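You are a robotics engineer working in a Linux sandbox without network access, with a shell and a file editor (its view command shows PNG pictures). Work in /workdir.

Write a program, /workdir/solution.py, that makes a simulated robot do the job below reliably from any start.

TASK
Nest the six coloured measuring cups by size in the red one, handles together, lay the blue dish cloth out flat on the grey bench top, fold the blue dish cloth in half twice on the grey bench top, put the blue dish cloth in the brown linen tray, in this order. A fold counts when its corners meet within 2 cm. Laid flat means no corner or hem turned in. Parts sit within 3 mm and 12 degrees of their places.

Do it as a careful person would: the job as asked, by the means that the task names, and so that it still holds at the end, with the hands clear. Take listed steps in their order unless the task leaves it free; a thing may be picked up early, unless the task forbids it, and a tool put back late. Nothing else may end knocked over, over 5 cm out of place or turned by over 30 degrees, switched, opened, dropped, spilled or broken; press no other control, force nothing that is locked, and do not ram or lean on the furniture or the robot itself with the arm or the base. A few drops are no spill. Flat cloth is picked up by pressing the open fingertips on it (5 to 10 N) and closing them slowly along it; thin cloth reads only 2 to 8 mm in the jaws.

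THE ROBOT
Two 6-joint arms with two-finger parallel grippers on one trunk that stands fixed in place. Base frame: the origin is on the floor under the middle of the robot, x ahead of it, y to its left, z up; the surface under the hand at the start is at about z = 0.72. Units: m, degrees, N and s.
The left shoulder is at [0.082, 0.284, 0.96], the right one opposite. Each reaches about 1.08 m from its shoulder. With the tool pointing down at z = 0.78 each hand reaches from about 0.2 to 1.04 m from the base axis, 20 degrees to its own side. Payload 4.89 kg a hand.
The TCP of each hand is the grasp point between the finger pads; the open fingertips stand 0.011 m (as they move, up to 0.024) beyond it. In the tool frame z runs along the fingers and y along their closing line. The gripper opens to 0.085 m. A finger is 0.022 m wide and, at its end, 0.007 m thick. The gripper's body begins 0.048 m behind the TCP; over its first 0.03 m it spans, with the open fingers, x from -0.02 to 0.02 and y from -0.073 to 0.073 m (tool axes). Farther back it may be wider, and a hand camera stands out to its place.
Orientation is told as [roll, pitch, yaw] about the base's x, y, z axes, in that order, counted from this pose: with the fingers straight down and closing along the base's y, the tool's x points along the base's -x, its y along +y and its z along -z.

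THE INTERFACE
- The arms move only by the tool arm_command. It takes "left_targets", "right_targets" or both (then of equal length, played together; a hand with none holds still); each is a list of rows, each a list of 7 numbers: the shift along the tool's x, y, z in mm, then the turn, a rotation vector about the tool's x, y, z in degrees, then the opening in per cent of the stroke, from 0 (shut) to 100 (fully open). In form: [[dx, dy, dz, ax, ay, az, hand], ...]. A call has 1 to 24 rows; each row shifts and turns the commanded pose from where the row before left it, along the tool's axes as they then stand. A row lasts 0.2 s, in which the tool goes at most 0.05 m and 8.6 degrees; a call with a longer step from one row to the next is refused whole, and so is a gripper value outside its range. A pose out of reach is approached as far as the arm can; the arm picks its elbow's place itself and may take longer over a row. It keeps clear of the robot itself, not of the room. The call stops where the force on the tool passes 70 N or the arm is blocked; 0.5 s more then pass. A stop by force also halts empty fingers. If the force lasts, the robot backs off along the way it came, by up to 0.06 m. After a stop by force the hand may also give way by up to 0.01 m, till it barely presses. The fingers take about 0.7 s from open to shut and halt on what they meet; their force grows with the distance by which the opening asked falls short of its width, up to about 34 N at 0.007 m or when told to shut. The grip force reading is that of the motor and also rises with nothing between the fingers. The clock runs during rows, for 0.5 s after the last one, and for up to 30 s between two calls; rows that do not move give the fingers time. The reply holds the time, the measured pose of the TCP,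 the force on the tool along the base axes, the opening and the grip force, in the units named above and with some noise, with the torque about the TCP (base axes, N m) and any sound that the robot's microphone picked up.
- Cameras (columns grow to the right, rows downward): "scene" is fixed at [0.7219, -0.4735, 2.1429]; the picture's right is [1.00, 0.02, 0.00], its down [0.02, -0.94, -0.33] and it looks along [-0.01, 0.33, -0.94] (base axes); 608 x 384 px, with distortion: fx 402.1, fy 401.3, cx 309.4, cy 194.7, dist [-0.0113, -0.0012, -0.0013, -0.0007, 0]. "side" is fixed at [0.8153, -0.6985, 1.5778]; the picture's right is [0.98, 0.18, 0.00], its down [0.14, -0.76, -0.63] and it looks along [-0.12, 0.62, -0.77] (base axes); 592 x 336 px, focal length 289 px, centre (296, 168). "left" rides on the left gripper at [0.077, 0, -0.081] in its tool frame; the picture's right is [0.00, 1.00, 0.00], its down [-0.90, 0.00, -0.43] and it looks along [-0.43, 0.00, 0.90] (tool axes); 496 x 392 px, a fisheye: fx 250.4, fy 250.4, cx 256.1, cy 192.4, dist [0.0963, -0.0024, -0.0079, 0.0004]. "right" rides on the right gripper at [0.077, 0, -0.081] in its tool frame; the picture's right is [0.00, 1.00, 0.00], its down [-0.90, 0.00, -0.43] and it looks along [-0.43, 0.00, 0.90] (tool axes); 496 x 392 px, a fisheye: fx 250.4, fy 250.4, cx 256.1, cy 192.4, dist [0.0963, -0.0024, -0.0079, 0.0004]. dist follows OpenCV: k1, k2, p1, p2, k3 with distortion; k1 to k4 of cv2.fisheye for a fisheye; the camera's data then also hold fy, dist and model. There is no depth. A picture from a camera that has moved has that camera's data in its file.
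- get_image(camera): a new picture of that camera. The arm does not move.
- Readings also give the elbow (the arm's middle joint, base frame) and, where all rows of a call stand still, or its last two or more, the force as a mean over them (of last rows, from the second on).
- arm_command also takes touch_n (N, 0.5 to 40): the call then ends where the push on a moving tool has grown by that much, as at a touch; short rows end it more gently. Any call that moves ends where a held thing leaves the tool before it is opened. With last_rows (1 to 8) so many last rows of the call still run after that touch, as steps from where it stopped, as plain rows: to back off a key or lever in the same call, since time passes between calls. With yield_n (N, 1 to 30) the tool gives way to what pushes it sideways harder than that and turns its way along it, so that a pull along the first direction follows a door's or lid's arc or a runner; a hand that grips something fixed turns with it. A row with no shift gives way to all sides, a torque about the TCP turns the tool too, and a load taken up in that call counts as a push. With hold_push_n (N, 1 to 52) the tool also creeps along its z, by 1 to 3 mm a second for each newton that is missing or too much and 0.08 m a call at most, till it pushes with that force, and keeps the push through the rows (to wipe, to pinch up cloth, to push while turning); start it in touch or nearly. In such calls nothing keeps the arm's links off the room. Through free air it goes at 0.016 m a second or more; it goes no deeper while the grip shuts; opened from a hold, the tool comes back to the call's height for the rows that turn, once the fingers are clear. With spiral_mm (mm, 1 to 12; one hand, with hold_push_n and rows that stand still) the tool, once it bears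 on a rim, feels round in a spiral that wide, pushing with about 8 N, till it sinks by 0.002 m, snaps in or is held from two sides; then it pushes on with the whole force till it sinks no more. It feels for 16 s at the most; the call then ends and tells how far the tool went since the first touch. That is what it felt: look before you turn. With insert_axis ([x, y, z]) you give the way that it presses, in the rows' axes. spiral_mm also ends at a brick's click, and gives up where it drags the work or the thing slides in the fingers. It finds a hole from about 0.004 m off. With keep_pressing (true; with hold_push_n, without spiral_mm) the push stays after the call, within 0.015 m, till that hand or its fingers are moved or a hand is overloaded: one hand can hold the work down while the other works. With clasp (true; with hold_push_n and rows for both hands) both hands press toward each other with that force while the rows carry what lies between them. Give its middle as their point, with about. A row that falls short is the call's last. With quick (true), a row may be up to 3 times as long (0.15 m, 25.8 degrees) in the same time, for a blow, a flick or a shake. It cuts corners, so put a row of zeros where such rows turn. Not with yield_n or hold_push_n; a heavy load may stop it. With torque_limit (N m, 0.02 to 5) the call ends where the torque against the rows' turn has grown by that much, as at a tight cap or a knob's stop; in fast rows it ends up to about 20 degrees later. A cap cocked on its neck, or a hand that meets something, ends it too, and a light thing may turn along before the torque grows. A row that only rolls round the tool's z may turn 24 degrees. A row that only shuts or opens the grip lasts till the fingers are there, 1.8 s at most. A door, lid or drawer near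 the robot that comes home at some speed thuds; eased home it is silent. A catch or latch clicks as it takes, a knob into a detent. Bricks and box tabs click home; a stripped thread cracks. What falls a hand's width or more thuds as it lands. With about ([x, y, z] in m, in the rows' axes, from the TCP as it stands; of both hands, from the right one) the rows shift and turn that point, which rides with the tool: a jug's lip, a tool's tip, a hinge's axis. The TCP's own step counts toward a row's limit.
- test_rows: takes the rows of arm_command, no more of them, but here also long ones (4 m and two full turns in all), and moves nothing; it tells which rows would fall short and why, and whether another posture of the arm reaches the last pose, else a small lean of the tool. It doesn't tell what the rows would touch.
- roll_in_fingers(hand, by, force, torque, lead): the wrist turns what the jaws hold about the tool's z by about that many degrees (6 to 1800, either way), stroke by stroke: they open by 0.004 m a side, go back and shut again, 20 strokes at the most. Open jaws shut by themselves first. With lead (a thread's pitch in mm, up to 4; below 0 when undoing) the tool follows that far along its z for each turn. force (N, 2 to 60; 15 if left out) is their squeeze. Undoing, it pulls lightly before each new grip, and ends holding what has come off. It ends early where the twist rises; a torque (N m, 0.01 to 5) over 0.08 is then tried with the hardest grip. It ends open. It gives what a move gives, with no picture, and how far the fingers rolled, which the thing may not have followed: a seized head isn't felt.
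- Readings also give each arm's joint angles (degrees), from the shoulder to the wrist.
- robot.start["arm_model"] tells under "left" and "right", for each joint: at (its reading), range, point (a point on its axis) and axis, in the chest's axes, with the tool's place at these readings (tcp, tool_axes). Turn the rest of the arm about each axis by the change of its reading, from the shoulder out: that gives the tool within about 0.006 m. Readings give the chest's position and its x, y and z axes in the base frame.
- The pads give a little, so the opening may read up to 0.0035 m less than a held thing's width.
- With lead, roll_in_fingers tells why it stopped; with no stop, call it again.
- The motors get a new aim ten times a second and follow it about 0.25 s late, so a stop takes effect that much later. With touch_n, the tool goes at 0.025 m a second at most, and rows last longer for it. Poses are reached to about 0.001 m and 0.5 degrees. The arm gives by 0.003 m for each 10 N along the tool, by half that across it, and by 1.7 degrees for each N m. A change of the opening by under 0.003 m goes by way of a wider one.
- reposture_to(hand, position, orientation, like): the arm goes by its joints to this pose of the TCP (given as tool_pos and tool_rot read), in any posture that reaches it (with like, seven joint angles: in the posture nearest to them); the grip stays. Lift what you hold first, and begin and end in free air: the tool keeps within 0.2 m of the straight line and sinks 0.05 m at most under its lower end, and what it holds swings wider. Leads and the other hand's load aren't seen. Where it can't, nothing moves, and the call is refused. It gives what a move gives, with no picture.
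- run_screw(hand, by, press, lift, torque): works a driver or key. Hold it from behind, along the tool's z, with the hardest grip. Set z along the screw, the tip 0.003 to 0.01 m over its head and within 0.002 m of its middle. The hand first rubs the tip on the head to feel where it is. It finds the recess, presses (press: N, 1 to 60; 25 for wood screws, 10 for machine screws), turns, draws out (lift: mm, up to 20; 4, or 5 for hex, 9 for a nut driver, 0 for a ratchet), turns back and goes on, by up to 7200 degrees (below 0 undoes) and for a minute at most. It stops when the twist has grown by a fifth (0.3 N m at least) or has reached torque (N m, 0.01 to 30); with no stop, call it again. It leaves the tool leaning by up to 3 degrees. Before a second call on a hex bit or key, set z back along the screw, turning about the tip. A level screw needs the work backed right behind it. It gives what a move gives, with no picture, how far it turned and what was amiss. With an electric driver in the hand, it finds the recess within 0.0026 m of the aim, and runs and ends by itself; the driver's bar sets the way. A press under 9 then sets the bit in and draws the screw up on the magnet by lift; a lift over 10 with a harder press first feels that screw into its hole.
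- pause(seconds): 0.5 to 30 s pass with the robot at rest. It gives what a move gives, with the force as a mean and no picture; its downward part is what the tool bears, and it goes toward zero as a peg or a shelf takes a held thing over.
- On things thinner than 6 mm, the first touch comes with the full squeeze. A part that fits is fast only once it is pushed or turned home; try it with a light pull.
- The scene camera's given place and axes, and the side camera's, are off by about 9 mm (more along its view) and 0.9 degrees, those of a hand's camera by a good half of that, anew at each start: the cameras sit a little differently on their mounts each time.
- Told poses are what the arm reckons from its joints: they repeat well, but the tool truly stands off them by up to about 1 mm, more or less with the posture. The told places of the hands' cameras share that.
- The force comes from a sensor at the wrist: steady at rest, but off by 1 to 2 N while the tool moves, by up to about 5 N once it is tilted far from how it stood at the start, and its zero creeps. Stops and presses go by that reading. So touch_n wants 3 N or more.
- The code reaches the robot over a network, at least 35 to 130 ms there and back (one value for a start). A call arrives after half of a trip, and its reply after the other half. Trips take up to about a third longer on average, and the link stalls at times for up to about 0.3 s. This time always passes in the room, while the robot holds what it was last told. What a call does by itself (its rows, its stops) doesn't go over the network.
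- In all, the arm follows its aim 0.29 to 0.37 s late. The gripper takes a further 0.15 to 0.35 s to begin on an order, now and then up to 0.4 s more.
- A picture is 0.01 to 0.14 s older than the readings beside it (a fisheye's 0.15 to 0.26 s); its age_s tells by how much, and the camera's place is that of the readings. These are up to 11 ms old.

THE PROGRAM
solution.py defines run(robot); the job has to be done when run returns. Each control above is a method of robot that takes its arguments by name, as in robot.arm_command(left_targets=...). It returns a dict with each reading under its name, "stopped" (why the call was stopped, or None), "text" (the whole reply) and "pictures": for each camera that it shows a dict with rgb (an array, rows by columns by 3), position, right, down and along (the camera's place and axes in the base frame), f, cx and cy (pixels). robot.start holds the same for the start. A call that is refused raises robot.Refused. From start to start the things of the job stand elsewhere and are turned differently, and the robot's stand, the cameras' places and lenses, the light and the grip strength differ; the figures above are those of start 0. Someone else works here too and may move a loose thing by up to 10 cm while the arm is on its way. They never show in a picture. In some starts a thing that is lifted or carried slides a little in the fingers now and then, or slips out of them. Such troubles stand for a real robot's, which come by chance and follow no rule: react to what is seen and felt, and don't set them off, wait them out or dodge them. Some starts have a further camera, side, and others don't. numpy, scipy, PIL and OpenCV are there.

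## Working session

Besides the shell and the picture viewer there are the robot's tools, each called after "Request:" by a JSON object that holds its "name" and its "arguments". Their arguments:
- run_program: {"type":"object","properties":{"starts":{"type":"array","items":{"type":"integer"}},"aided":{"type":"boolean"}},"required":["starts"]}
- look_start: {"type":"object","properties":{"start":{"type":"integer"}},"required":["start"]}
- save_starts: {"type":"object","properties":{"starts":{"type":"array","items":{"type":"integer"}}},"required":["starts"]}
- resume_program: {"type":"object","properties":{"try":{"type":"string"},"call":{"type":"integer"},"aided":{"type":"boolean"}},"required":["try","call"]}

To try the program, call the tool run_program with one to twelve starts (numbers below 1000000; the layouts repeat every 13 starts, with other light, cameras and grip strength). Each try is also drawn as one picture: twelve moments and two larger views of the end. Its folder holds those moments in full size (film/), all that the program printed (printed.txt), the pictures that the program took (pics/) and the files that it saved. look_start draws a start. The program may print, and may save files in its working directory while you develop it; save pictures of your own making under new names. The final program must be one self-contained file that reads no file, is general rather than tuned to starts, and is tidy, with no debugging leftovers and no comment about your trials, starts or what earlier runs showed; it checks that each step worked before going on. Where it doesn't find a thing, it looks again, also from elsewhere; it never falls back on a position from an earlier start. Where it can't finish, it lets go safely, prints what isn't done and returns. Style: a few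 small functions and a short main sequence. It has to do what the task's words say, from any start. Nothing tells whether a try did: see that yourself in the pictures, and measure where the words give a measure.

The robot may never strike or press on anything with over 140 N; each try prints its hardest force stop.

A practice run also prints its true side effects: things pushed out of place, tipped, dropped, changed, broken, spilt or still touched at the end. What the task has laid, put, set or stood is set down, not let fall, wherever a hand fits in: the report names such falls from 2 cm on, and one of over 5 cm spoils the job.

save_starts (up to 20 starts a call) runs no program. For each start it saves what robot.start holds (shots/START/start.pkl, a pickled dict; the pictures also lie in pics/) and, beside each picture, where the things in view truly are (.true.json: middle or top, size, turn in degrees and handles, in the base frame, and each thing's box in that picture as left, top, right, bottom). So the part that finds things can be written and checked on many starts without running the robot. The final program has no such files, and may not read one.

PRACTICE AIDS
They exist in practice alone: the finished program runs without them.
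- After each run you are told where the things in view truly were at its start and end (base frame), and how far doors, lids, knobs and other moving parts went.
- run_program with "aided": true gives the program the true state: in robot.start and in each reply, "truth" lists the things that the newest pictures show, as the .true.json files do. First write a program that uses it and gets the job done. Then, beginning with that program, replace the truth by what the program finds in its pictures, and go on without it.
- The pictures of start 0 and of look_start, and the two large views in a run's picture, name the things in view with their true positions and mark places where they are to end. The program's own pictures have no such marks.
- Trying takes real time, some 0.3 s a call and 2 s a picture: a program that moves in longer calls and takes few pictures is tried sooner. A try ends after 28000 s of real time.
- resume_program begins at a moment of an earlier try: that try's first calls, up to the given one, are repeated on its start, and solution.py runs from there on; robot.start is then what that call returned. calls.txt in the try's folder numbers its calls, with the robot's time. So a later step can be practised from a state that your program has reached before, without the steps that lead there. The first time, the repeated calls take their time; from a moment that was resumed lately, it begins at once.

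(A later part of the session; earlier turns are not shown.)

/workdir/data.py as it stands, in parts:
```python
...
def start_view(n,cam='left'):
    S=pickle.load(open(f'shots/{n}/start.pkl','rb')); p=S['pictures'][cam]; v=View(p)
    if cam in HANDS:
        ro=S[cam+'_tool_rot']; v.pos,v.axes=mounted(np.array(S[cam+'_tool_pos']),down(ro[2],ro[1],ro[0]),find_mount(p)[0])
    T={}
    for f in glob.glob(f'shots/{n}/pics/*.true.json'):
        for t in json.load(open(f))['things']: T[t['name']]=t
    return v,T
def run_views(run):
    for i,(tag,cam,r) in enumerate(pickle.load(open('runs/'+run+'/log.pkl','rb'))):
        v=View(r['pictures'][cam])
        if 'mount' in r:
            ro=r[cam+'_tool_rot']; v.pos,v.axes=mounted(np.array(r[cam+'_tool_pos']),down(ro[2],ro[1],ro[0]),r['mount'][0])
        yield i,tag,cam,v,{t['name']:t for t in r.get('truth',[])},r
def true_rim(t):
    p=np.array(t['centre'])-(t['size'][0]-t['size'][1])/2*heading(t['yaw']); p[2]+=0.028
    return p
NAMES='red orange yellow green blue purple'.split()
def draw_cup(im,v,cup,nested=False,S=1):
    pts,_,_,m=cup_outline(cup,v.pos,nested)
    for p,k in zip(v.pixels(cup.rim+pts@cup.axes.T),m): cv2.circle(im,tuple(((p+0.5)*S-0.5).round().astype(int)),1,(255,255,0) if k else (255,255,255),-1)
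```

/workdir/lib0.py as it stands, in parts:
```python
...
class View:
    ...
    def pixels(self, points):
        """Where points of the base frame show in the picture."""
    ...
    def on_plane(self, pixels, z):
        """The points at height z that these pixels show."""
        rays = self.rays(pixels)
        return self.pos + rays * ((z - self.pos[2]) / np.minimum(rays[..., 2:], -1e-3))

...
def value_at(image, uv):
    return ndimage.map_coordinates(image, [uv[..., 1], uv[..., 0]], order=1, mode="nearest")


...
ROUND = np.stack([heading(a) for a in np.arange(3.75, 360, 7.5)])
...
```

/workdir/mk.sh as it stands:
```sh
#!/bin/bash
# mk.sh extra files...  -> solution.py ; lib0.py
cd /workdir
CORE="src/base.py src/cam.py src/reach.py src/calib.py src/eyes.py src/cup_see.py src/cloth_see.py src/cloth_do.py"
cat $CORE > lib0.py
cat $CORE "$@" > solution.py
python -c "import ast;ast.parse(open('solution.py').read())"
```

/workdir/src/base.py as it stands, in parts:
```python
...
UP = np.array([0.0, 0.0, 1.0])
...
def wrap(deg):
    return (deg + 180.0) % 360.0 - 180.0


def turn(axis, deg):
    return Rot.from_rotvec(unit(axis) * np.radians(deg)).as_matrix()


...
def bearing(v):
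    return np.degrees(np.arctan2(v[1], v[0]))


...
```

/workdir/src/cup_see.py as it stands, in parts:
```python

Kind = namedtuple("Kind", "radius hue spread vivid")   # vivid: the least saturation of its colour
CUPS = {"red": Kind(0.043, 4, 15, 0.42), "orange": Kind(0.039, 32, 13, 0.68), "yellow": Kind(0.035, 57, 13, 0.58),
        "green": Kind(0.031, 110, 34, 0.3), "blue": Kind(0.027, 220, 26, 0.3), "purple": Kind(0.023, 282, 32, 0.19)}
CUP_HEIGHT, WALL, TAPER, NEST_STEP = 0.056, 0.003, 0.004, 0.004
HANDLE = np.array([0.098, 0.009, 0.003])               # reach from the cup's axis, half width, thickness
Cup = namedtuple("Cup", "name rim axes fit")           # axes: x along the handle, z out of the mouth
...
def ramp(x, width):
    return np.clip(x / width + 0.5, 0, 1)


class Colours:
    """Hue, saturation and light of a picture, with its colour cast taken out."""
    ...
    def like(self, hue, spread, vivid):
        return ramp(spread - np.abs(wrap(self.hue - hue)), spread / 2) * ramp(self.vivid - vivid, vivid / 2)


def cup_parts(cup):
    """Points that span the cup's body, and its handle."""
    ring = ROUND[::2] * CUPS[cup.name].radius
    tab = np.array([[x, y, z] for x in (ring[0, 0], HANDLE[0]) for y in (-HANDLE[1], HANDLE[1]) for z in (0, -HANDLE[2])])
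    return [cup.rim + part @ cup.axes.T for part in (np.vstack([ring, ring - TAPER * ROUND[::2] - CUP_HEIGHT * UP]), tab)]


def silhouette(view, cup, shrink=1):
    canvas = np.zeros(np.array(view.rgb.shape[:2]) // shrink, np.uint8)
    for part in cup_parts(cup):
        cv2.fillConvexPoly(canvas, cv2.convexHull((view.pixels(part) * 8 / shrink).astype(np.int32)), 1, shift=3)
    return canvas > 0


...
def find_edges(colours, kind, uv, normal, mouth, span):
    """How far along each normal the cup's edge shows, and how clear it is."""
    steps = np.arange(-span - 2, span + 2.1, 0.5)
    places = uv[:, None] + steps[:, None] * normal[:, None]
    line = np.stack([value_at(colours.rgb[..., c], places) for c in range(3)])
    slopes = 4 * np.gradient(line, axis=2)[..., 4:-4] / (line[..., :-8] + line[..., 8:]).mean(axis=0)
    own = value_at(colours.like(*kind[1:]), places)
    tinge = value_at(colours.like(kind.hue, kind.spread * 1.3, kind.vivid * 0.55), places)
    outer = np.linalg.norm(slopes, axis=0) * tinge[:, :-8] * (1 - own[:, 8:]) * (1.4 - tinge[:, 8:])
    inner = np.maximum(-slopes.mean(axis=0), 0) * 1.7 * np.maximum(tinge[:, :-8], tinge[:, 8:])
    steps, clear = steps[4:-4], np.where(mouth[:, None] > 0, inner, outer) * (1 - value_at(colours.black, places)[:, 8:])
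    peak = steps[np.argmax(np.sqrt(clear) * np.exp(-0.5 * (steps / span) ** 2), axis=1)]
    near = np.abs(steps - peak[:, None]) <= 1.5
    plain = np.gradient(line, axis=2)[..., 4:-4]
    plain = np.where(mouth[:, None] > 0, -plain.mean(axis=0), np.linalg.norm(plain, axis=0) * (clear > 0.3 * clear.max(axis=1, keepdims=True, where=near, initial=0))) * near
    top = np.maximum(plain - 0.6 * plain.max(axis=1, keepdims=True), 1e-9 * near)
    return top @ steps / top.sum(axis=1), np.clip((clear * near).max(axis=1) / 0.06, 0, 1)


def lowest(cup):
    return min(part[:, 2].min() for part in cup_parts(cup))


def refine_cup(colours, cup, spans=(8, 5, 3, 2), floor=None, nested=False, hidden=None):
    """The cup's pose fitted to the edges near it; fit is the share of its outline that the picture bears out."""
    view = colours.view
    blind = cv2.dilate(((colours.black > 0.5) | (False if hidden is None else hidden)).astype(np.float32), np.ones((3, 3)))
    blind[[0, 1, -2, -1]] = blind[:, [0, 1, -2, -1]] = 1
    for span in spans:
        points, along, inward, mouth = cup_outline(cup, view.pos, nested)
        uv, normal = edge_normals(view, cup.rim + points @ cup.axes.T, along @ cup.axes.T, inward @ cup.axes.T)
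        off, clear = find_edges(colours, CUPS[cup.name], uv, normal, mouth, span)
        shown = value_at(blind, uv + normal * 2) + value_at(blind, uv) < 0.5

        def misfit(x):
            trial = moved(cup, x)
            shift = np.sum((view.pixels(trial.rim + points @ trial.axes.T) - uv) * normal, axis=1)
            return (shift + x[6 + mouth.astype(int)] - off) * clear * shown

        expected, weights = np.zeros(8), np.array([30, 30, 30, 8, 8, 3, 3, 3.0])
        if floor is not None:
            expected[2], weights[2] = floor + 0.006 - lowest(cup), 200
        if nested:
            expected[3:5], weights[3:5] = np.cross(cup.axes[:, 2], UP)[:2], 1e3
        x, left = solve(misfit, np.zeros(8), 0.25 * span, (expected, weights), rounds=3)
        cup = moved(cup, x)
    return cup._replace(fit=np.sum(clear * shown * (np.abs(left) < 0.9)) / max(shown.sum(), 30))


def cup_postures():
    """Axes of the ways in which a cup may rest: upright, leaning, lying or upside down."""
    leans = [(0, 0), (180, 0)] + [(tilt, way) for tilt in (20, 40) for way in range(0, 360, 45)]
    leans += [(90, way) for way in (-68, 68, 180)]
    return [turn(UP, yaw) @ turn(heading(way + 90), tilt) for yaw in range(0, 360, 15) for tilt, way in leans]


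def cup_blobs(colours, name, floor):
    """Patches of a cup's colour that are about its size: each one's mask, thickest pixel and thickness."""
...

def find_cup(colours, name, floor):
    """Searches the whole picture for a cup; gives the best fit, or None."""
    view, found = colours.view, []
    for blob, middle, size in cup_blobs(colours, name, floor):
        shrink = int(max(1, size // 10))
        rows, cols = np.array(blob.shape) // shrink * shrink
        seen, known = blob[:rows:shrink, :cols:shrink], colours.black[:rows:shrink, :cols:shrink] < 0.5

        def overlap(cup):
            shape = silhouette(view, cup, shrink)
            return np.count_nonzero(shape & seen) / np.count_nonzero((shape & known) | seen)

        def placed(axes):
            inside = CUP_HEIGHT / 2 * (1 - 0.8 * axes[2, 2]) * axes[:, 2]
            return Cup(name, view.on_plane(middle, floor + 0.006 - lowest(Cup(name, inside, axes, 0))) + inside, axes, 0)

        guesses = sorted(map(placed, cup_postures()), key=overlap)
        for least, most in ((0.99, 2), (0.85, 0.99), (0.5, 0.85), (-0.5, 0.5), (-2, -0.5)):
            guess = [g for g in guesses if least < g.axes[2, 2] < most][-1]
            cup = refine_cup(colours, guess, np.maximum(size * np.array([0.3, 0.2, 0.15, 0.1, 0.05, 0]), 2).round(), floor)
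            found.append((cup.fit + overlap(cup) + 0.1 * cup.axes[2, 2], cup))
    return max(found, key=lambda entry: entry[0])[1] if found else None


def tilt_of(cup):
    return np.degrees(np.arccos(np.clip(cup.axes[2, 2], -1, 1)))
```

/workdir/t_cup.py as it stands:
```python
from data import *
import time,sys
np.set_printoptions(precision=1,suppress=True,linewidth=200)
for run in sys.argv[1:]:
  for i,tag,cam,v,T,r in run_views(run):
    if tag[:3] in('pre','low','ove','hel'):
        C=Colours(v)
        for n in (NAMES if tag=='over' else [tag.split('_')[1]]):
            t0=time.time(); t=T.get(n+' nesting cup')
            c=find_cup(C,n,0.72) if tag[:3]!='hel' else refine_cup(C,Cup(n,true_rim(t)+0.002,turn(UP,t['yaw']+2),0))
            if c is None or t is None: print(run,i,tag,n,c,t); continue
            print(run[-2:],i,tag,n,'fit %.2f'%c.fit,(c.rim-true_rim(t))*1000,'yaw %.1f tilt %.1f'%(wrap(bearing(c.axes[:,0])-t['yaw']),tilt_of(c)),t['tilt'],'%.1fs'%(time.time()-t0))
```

View /workdir/view/a.png

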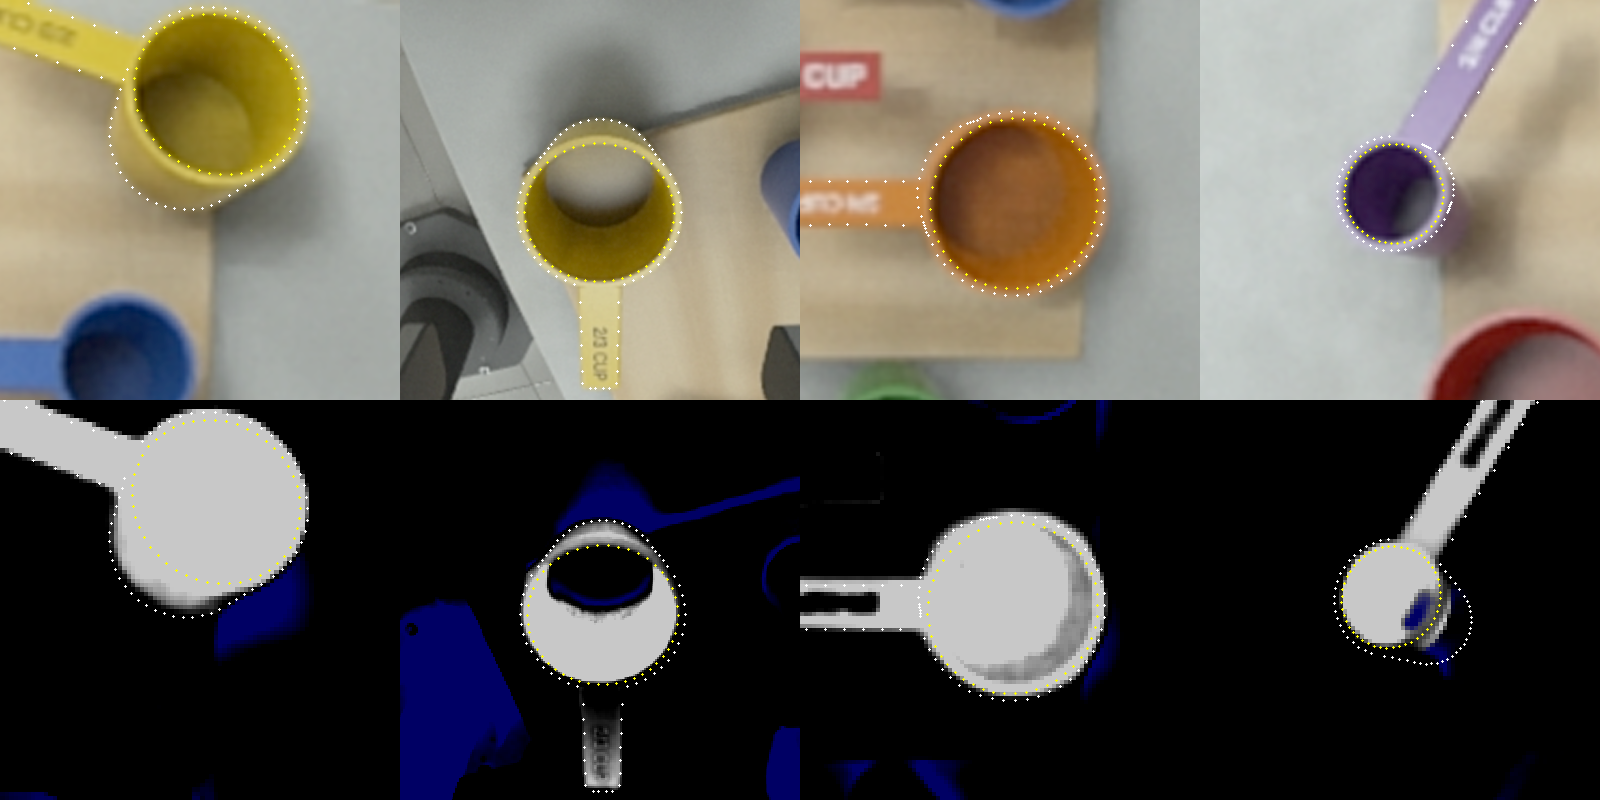

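```bash
cd /workdir; python - <<'EOF'
s=open('src/cup_see.py').read()
s=s.replace('''    for part in cup_parts(cup):
        cv2.fillConvexPoly(canvas, cv2.convexHull((view.pixels(part) * 8 / shrink).astype(np.int32)), 1, shift=3)
    return canvas > 0''','''    for label, part in enumerate(cup_parts(cup), 1):
        cv2.fillConvexPoly(canvas, cv2.convexHull((view.pixels(part) * 8 / shrink).astype(np.int32)), label, shift=3)
    return canvas''').replace('''def silhouette(view, cup, shrink=1):
''','''def silhouette(view, cup, shrink=1):
    """A picture with 1 on the cup's body and 2 on its handle."""
''')
s=s.replace('''        return ramp(spread - np.abs(wrap(self.hue - hue)), spread / 2) * ramp(self.vivid - vivid, vivid / 2)''','''        return ramp(spread - np.abs(wrap(self.hue - hue)), spread / 2) * ramp(self.vivid - vivid, vivid / 2)

    def own(self, kind):
        return self.like(kind.hue, kind.spread, kind.vivid)

    def tinge(self, kind):
        return self.like(kind.hue, kind.spread, kind.pale)''')
s=s.replace('''Kind = namedtuple("Kind", "radius hue spread vivid")   # vivid: the least saturation of its colour''','''Kind = namedtuple("Kind", "radius hue spread vivid pale")   # least saturation: as a rule, and under glare''')
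a=s.index("CUPS = {"); b=s.index("CUP_HEIGHT, WALL")
s=s[:a]+'''CUPS = {"red": Kind(0.043, 4, 15, 0.42, 0.22), "orange": Kind(0.039, 31, 15, 0.68, 0.48),
        "yellow": Kind(0.035, 59, 14, 0.58, 0.26), "green": Kind(0.031, 110, 34, 0.3, 0.15),
        "blue": Kind(0.027, 220, 28, 0.3, 0.18), "purple": Kind(0.023, 284, 36, 0.19, 0.11)}
'''+s[b:]
s=s.replace('''    own = value_at(colours.like(*kind[1:]), places)
    tinge = value_at(colours.like(kind.hue, kind.spread * 1.3, kind.vivid * 0.55), places)
''','''    own, tinge = value_at(colours.own(kind), places), value_at(colours.tinge(kind), places)
''').replace("colours.like(*kind[1:])","colours.own(kind)")
s=s.replace("floor=None, nested=False, hidden=None","floor=None, upright=False, nested=False, hidden=None").replace("        if nested:\n            expected[3:5]","        if upright:\n            expected[3:5]")
a=s.index("def find_cup"); b=s.index("def tilt_of")
s=s[:a]+'''def find_cup(colours, name, floor):
    """Searches the whole picture for a cup; gives the best fit, or None."""
    view, found = colours.view, []
    for blob, middle, size in cup_blobs(colours, name, floor):
        shrink = int(max(1, size // 10))
        rows, cols = np.array(blob.shape) // shrink * shrink
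        seen, known, tinge = (a[:rows:shrink, :cols:shrink] for a in (blob, colours.black < 0.5, colours.tinge(CUPS[name])))

        def overlap(cup):
            parts = silhouette(view, cup, shrink)
            handle = tinge[(parts == 2) & known]
            return (np.count_nonzero(parts * seen) / np.count_nonzero((parts * known) | seen)
                    + 0.3 * (handle.sum() + 2) / (len(handle) + 5))

        def placed(axes):
            inside = CUP_HEIGHT / 2 * (1 - 0.8 * axes[2, 2]) * axes[:, 2]
            return Cup(name, view.on_plane(middle, floor + 0.006 - lowest(Cup(name, inside, axes, 0))) + inside, axes, 0)

        guesses = sorted(map(placed, cup_postures()), key=overlap)
        spans = np.maximum(size * np.array([0.3, 0.2, 0.15, 0.1, 0.05, 0]), 2).round()
        for least, most in ((0.99, 2), (0.85, 0.99), (0.5, 0.85), (-0.5, 0.5), (-2, -0.5)):
            guess = [g for g in guesses if least < g.axes[2, 2] < most][-1]
            cup = refine_cup(colours, guess, spans, floor, upright=most > 1)
            found.append((cup.fit + overlap(cup) + 0.1 * cup.axes[2, 2] + 0.06 * (most > 1), cup))
    return max(found, key=lambda entry: entry[0])[1] if found else None


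'''+s[b:]
open('src/cup_see.py','w').write(s)
EOF
cat > t5.py <<'EOF'
from data import *
import sys
np.set_printoptions(precision=0,suppress=True,linewidth=200)
cam=sys.argv[1]
for k in range(20):
    try: v,T=start_view(k,cam)
    except KeyError: continue
    C=Colours(v); out='%2d'%k
    for n in NAMES:
        t=T.get(n+' nesting cup'); c=find_cup(C,n,0.72)
        if c is None: out+=' |%s None         '%n[0]; continue
        e=(c.rim-true_rim(t))*1000; ye=wrap(bearing(c.axes[:,0])-t['yaw'])
        bad='!' if np.hypot(*e[:2])>(25 if t['tilt'] else 12) or abs(ye)>12 else ' '
        out+=' |%s%s%2.0f %3.0f %4.0f %2.0f/%-2d'%(bad,n[0],c.fit*99,np.hypot(*e[:2]),ye,tilt_of(c),t['tilt'])
    print(out)
EOF
./mk.sh; python t_cup.py 019_start21 | head -12; python t5.py left
```

```text
21 0 over red fit 0.75 [-1.8 -0.2 -4.4] yaw 0.4 tilt 5.1 0 0.2s
21 0 over orange fit 0.82 [-2.7  0.1 -1.4] yaw 1.8 tilt 19.8 0 0.2s
21 0 over yellow fit 0.39 [-20.5 -21.1   1.8] yaw 120.2 tilt 41.1 0 0.2s
21 0 over green fit 0.77 [-2.4 -0.2  1.1] yaw 0.6 tilt 0.0 0 0.2s
21 0 over blue fit 0.80 [-3.2  1.6 -5.4] yaw 0.0 tilt 0.0 0 0.5s
21 0 over purple fit 0.72 [-2.6 -1.2 -7.6] yaw -1.8 tilt 26.7 0 0.2s
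21 2 pre_orange orange fit 0.81 [-0.9  1.1 -1.9] yaw 0.5 tilt 0.0 0 0.2s
21 3 low_orange orange fit 0.83 [-0.4  1.  -0.5] yaw -0.8 tilt 0.0 0 0.2s
21 4 held_orange orange fit 0.69 [ 1.1  3.3 -0.6] yaw -1.5 tilt 3.5 0 0.0s
21 9 pre_yellow yellow fit 0.90 [-1.3  0.7 -1.6] yaw -0.2 tilt 0.0 0 0.2s
21 10 low_yellow yellow fit 0.95 [-0.4  0.1 -1.8] yaw 0.3 tilt 0.0 0 0.2s
21 11 held_yellow yellow fit 0.88 [-0.6  0.5 -2.2] yaw 0.6 tilt 0.2 0 0.0s
 0 | r88   2    0  0/0  | o86   5   -1  2/0  | y92   8   -1 12/12 | g92   1    0  1/0  | b88   2   -3 29/0  | p56   4   -1  0/0 
 1 | r97   2    0  0/0  |!o53  35  172 96/14 | y89   1    0  0/0  | g96   5    1  0/0  | b93   2    0  0/0  | p81   2    1  0/0 
 2 | r91   3    1  0/0  | o92   4    0  0/0  | y82   1    0 12/0  |!g37  33  127 96/0  | b83   3    0  0/0  | p68   1   -1  0/0 
 3 | r94   0    1  0/0  | o94   2   -0  0/0  | y92   4   -0  0/0  | g94   7   -0 18/15 | b90   2    0  0/0  | p79   2    2 14/0 
 4 | r90   1    0  0/0  | o96   3    1  0/0  | y95   9    0 13/13 | g96   5    0  0/0  | b96   2    1  0/0  | p76   1   -0  0/0 
 5 | r94   1    1  0/0  | o96   3    1  0/0  | y90   2    1  0/0  | g95   2    0  0/0  | b92   3    0  0/0  | p80   1    0  0/0 
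 6 | r76   3    0  0/0  | o87   2   -0  0/0  | y90   0    9 12/0  | g97   4    1  0/0  | b86   1    1  0/0  | p62   3   -1  0/0 
 7 | r82   1    0  0/0  | o89   2   -0  0/0  | y96   2   -0  0/0  |!g62  29 -163 92/36 | b90   2    6 28/0  | p62   0    1  0/0 
 8 | r78   3   -0  0/0  | o82   1    1  0/0  | y82   3   -0  6/0  | g81   2    1  2/0  | b59   1    1  0/0  | p64   6   -1  0/0 
 9 | r85   2    1  2/0  | o87   7   -0 11/11 | y89   3    0  5/0  | g88   2    1  0/0  | b87   1    1  0/0  | p57   4    1  0/0 
10 | r89   4    1  0/0  | o95   6   -0  0/0  | y88   2    0  0/0  | g92   5   -0 15/15 | b98   5   -1  0/0  | p89   4    0  0/0 
11 | r86   4    0  0/0  | o93   4   -1 12/12 | y74   3    0  0/0  | g63   6   -0  0/0  | b90   2    2 11/0  | p85   6   -1  1/0 
12 | r94   1    0  0/0  | o88   1   -1  0/0  | y96   3    1  0/0  |!g59  35   -2 88/36 | b88   1   -0  0/0  | p72   3   -2  8/0 
13 | r91   2    1  0/0  | o81   7   -0  0/0  | y88   7    0 12/12 | g93   2    1  0/0  | b86   3   -0  0/0  | p54   3   -0  0/0 
14 | r82   2    1  0/0  | o94   9   -1 14/14 | y93   0   -0 17/0  |!g83  33   -2 79/0  | b98   1   -0 20/0  | p52   2    1  0/0 
15 | r93   3    1  0/0  | o92   4   -0  0/0  | y82   1   -0  0/0  | g94   2    1  0/0  | b91   3   -0  0/0  | p67   1   -1  0/0 
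16 | r92   4    1  0/0  | o93   3   -0  0/0  | y86   1   -1  0/0  |!g42  32  164 102/15 | b87   2   -0  0/0  | p70   2    1 19/0 
17 | r98   1    0  0/0  |!o88   4   42  0/0  | y95   9    1 14/13 | g94   5   -1  0/0  | b97   2    1  0/0  | p76   1    0  0/0 
18 | r96   3    1  0/0  | o98   4    1  0/0  | y89   1    0  0/0  | g95   6    0  0/0  | b96   3   -1  0/0  | p70   2    1  3/0 
19 | r85   2   -0  0/0  | o83   1    0  0/0  | y85   1    1  0/0  | g95   3    1  0/0  | b89   1   -1  0/0  | p61   3   -1  0/0 
```

```bash
cd /workdir; cat > t6.py <<'EOF'
from data import *
import sys
ims=[]
def one(v,T,n):
        t=T[n+' nesting cup']
        C=Colours(v); like=C.own(CUPS[n])
        cup=Cup(n,true_rim(t),turn(UP,t['yaw']),0)
        c=v.pixels(cup.rim-0.02*UP); d=np.linalg.norm(cup.rim-v.pos); w=int(250*0.11/d)
        x0=int(np.clip(c[0]-w,0,496-2*w)); y0=int(np.clip(c[1]-w,0,max(392-2*w,0)))
        S=250/(2*w)
        im=cv2.resize(v.rgb,None,fx=S,fy=S,interpolation=cv2.INTER_CUBIC)
        lk=np.dstack([like,like,np.maximum(like,C.black*0.5)]).astype(np.float32)
        for blob,m,size in cup_blobs(C,n,0.72): lk[...,0]=np.maximum(lk[...,0],blob)
        lk=cv2.resize(lk,None,fx=S,fy=S,interpolation=cv2.INTER_NEAREST); lk=(lk*200).astype(np.uint8)
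        f=find_cup(C,n,0.72)
        if f: draw_cup(im,v,f,False,S)
        a,b=int(y0*S),int(x0*S)
        pad=lambda q: np.pad(q,((0,250-q.shape[0]),(0,250-q.shape[1]),(0,0)))
        ims.append(np.vstack([pad(im[a:a+250,b:b+250,::-1]),pad(lk[a:a+250,b:b+250,::-1])]))
for spec in sys.argv[1:]:
  p=spec.split(':')
  if len(p)==2: one(*start_view(int(p[0])),p[1]); continue
  for i,tag,cam,v,T,r in run_views(p[0]):
    if i==int(p[1]): one(v,T,p[2])
cv2.imwrite('view/a.png',np.hstack(ims))
EOF
python t6.py 1:orange 2:green 7:green 12:green 14:green 16:green 17:orange 019_start21:0:yellow
```

```text
(no output)
```

View /workdir/view/a.png

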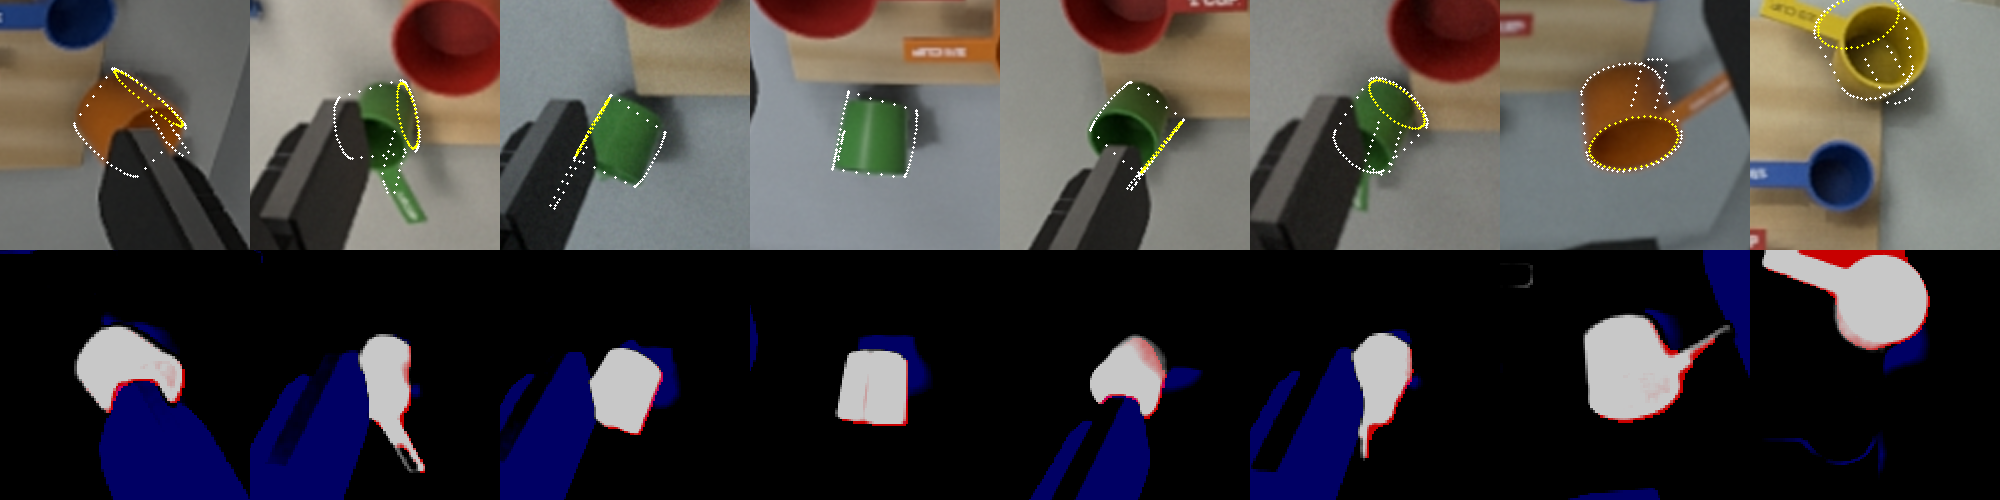

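```bash
cd /workdir; cat src/exp14.py mock.py; python - <<'EOF'
from data import *
for k in range(13):
    v,T=start_view(k)
    cups=[Cup(n,true_rim(T[n+' nesting cup']),turn(UP,T[n+' nesting cup']['yaw']),0) for n in NAMES]
    out=[]
    for a,b in itertools.combinations(cups,2):
        pa=np.vstack([a.rim+ROUND*CUPS[a.name].radius]+[a.rim+np.outer(np.linspace(.03,.098,20),a.axes[:,0])+s*a.axes[:,1] for s in(-.009,.009)])
        pb=np.vstack([b.rim+ROUND*CUPS[b.name].radius]+[b.rim+np.outer(np.linspace(.03,.098,20),b.axes[:,0])+s*b.axes[:,1] for s in(-.009,.009)])
        d=np.linalg.norm(pa[:,None,:2]-pb[:,:2],axis=2).min()
        if d<0.02: out.append('%s-%s %.0f'%(a.name[0],b.name[0],d*1000))
    print(k,out,[(c.name[0],c.rim[:2].round(2).tolist()) for c in cups])
EOF
```

```text
CUPS = dict(zip("red orange yellow green blue purple".split(), (0.043, 0.039, 0.035, 0.031, 0.027, 0.023)))
def true_cup(rig, name):
    t = [t for t in rig.shot['truth'] + rig.robot.start['truth'] if t['name'] == name + ' nesting cup'][0]
    p = np.array(t['centre']) - (t['size'][0] - t['size'][1]) / 2 * heading(t['yaw']); p[2] += 0.028
    return p, t['yaw'], t['tilt']
def shot(rig, tag, h='left'):
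    rig.move({h: STILL * 2}); rig.view(h); LOG[-1] = (tag,) + LOG[-1][1:]; pickle.dump(LOG, open('log.pkl', 'wb'))
def run(robot):
    rig = Rig(robot); h = 'left'; side = int(robot.start['left_tool_pos'][0] * 1e4) % 2
    b = thing(rig, 'drying board')['centre']
    rig.look(h, np.array([b[0] + 0.03, b[1], 0.75]), 0.45); LOG[-1] = ('over',) + LOG[-1][1:]
    rig.look('right', np.array([b[0] + 0.05, -0.3, 0.72]), 0.55, park=False); LOG[-1] = ('tray',) + LOG[-1][1:]
    rig.picture(h); outer = 'red'
    for name in list(CUPS)[1:]:
        p, yaw, tilt = true_cup(rig, name); r = CUPS[name]
        k = (len(name) + side) % 2
        if abs(wrist_roll(h, p, down(yaw + 180 * k))) > 165: k = 1 - k
        rot = leaned(h, p + 0.08 * UP, down(yaw + 180 * k)); gap = min(2 * r + 0.014, STROKE)
        rig.move({h: [(level(rig.pos(h)) + 0.9 * UP, None, None), (p + 0.1 * UP, rot, STROKE)]}); shot(rig, 'pre_' + name)
        if tilt or rot[2, 2] > -0.999:
            rig.go(h, p + 0.05 * UP); shot(rig, 'low_' + name); outer = None; continue
        z = tip_reach(2 * r) - 0.013
        rig.go(h, p + 0.035 * UP, None, gap); shot(rig, 'low_' + name)
        if outer is None: continue
        s = rig.go(h, p + z * UP, step=0.005, touch_n=5)
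        rig.move({h: [(None, None, 0.0)] + STILL}); say(name, 'grip', s, rig.width(h), rig.force(h), rig.now['left_grip_force'])
        rig.go(h, level(p) + 0.89 * UP, step=0.03); shot(rig, 'held_' + name)
        q, qyaw, _ = true_cup(rig, outer); rot = down(90 + 180 * k)
        rig.go(h, q + (z + 0.056 + 0.03) * UP, rot); shot(rig, 'high_' + name)
        rig.go(h, q + (z + 0.056 + 0.004) * UP); shot(rig, 'near_' + name)
        say('off', true_cup(rig, name), true_cup(rig, outer))
        s = rig.go(h, q + (z + 0.0145) * UP, step=0.005, touch_n=4); say('in', s, rig.pos(h) - q, rig.force(h)); shot(rig, 'in_' + name)
        rig.move({h: [(None, None, gap)] + STILL}); rig.go(h, q + 0.08 * UP); shot(rig, 'done_' + name)
        say('done', true_cup(rig, name), true_cup(rig, outer)); outer = name
"""Kinematic smoke test: mock.py START [flat] -- runs solution.py on a fake robot with a planar picture of the start."""
import sys, os, pickle, json, glob, runpy
sys.path.insert(0, '/workdir')
from lib0 import *
n = int(sys.argv[1]); mode = sys.argv[2] if len(sys.argv) > 2 else 'heap'
S = pickle.load(open(f'/workdir/shots/{n}/start.pkl', 'rb'))
T = {}
for f in glob.glob(f'/workdir/shots/{n}/pics/*.true.json'):
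    for t in json.load(open(f))['things']: T[t['name']] = t
class Refused(Exception): pass
class Mock:
    Refused = Refused
    def __init__(s):
        s.start = dict(S); s.start['truth'] = list(T.values()); s.now = {k: v for k, v in S.items() if k != 'pictures'}; s.calls = 0
        s.pose = {h: [np.array(S[h + '_tool_pos']), down(*np.array(S[h + '_tool_rot'])[::-1])] for h in HANDS}
    def reply(s, **k):
        s.calls += 1
        if s.calls > 1500: raise SystemExit('too many calls')
        for h in HANDS:
            s.now[h + '_tool_pos'] = s.pose[h][0].tolist(); s.now[h + '_tool_rot'] = Rot.from_matrix(s.pose[h][1] @ DOWN).as_euler('xyz', degrees=True).tolist()
        return {**s.now, 'stopped': None, 'text': '', 'pictures': {}, 'truth': s.start['truth'], **k}
    def arm_command(s, left_targets=None, right_targets=None, quick=False, **k):
        assert set(k) <= {'touch_n', 'hold_push_n', 'last_rows', 'yield_n', 'spiral_mm', 'keep_pressing', 'about', 'insert_axis'}, k
        R = {h: r for h, r in zip(HANDS, (left_targets, right_targets)) if r is not None}
        assert len({len(r) for r in R.values()}) == 1 and 1 <= len(next(iter(R.values()))) <= 24
        json.dumps(R); json.dumps(k)
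        for i in range(len(next(iter(R.values())))):
            for h, rows in R.items():
                r = np.array(rows[i]); f = 3 if quick else 1
                assert np.linalg.norm(r[:3]) <= 50 * f and np.linalg.norm(r[3:6]) <= 8.6 * f and 0 <= r[6] <= 100, r
                p, m = s.pose[h]; s.pose[h] = [p + m @ r[:3] / 1000, m @ Rot.from_rotvec(r[3:6], degrees=True).as_matrix()]
                s.now[h + '_finger_gap'] = max(r[6] / 100 * 0.0852, 0.002)
                j = list(s.now[h + '_joint angles']); j[-1] -= OUTWARD[h] * r[5]; s.now[h + '_joint angles'] = j
                if abs(j[-1]) > 178 and False or abs(wrist_roll(h, *s.pose[h])) > 175: print('roll', s.calls, h)
                if stretch(h, *s.pose[h]) > 0.815: print('reach', s.calls, h, s.pose[h][0].round(3), round(stretch(h, *s.pose[h]), 3))
            if room_between(s.pose) < 0: print('crowd', s.calls, round(room_between(s.pose), 3), [s.pose[h][0].round(2) for h in HANDS])
            s.now['time_s'] += 0.2
        s.now['time_s'] += 0.6
        return s.reply()
    def pause(s, seconds): return s.reply()
    def get_image(s, camera):
        p = dict(S['pictures'][camera])
        if camera in HANDS:
            mount = find_mount(p)[0] if camera not in MOUNT else MOUNT[camera]; MOUNT[camera] = mount
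            v = View(p); v.pos, v.axes = mounted(*s.pose[camera], mount)
            h, w = v.rgb.shape[:2]; pts = v.on_plane(np.stack(np.meshgrid(np.arange(w), np.arange(h)), -1), 0.73)
            im = View(S['pictures']['side' if 'side' in S['pictures'] else 'scene']).sample(pts)
            if mode == 'flat':
                c = np.array(T['blue dish cloth']['centre']); u = (pts - c) @ heading(3) + SIDE / 2; t = (pts - c) @ heading(93) + SIDE / 2
                inside = (u > 0) & (u < SIDE) & (t > 0) & (t < SIDE); b = stripes(t)[..., None]
                im[inside] = (b * [48, 79, 130] + (1 - b) * 150)[inside]
            p['rgb'] = im
        return {'pictures': {camera: p}, 'truth': s.start['truth']}
MOUNT = {}
os.makedirs('/tmp/mock', exist_ok=True); os.chdir('/tmp/mock'); os.system('rm -f /tmp/mock/*')
m = Mock(); runpy.run_path('/workdir/solution.py')['run'](m); print('calls', m.calls, 'time', round(m.now['time_s']))
0 [] [('r', [0.78, 0.22]), ('o', [0.83, 0.46]), ('y', [0.58, 0.45]), ('g', [0.87, 0.31]), ('b', [0.72, 0.37]), ('p', [0.67, 0.22])]
1 [] [('r', [0.68, 0.22]), ('o', [0.74, 0.44]), ('y', [0.52, 0.37]), ('g', [0.8, 0.2]), ('b', [0.62, 0.37]), ('p', [0.57, 0.22])]
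2 [] [('r', [0.68, 0.32]), ('o', [0.73, 0.47]), ('y', [0.48, 0.4]), ('g', [0.78, 0.24]), ('b', [0.62, 0.47]), ('p', [0.55, 0.25])]
3 ['r-p 16'] [('r', [0.72, 0.27]), ('o', [0.78, 0.42]), ('y', [0.53, 0.44]), ('g', [0.84, 0.19]), ('b', [0.67, 0.42]), ('p', [0.57, 0.28])]
4 [] [('r', [0.78, 0.22]), ('o', [0.91, 0.41]), ('y', [0.61, 0.45]), ('g', [0.95, 0.26]), ('b', [0.73, 0.39]), ('p', [0.67, 0.22])]
5 [] [('r', [0.78, 0.22]), ('o', [0.83, 0.41]), ('y', [0.58, 0.42]), ('g', [0.89, 0.24]), ('b', [0.72, 0.37]), ('p', [0.62, 0.19])]
6 [] [('r', [0.62, 0.27]), ('o', [0.67, 0.46]), ('y', [0.48, 0.43]), ('g', [0.75, 0.23]), ('b', [0.57, 0.42]), ('p', [0.53, 0.26])]
7 [] [('r', [0.62, 0.27]), ('o', [0.68, 0.42]), ('y', [0.46, 0.43]), ('g', [0.78, 0.21]), ('b', [0.57, 0.42]), ('p', [0.52, 0.2])]
8 [] [('r', [0.68, 0.22]), ('o', [0.73, 0.37]), ('y', [0.52, 0.41]), ('g', [0.84, 0.32]), ('b', [0.62, 0.37]), ('p', [0.58, 0.17])]
9 [] [('r', [0.68, 0.22]), ('o', [0.74, 0.45]), ('y', [0.5, 0.4]), ('g', [0.84, 0.23]), ('b', [0.62, 0.37]), ('p', [0.54, 0.22])]
10 [] [('r', [0.78, 0.22]), ('o', [0.82, 0.4]), ('y', [0.59, 0.3]), ('g', [0.94, 0.19]), ('b', [0.72, 0.37]), ('p', [0.69, 0.22])]
11 ['r-g 16'] [('r', [0.78, 0.22]), ('o', [0.82, 0.45]), ('y', [0.59, 0.34]), ('g', [0.86, 0.2]), ('b', [0.71, 0.38]), ('p', [0.66, 0.18])]
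12 [] [('r', [0.68, 0.22]), ('o', [0.73, 0.37]), ('y', [0.49, 0.39]), ('g', [0.84, 0.24]), ('b', [0.62, 0.37]), ('p', [0.55, 0.25])]
```

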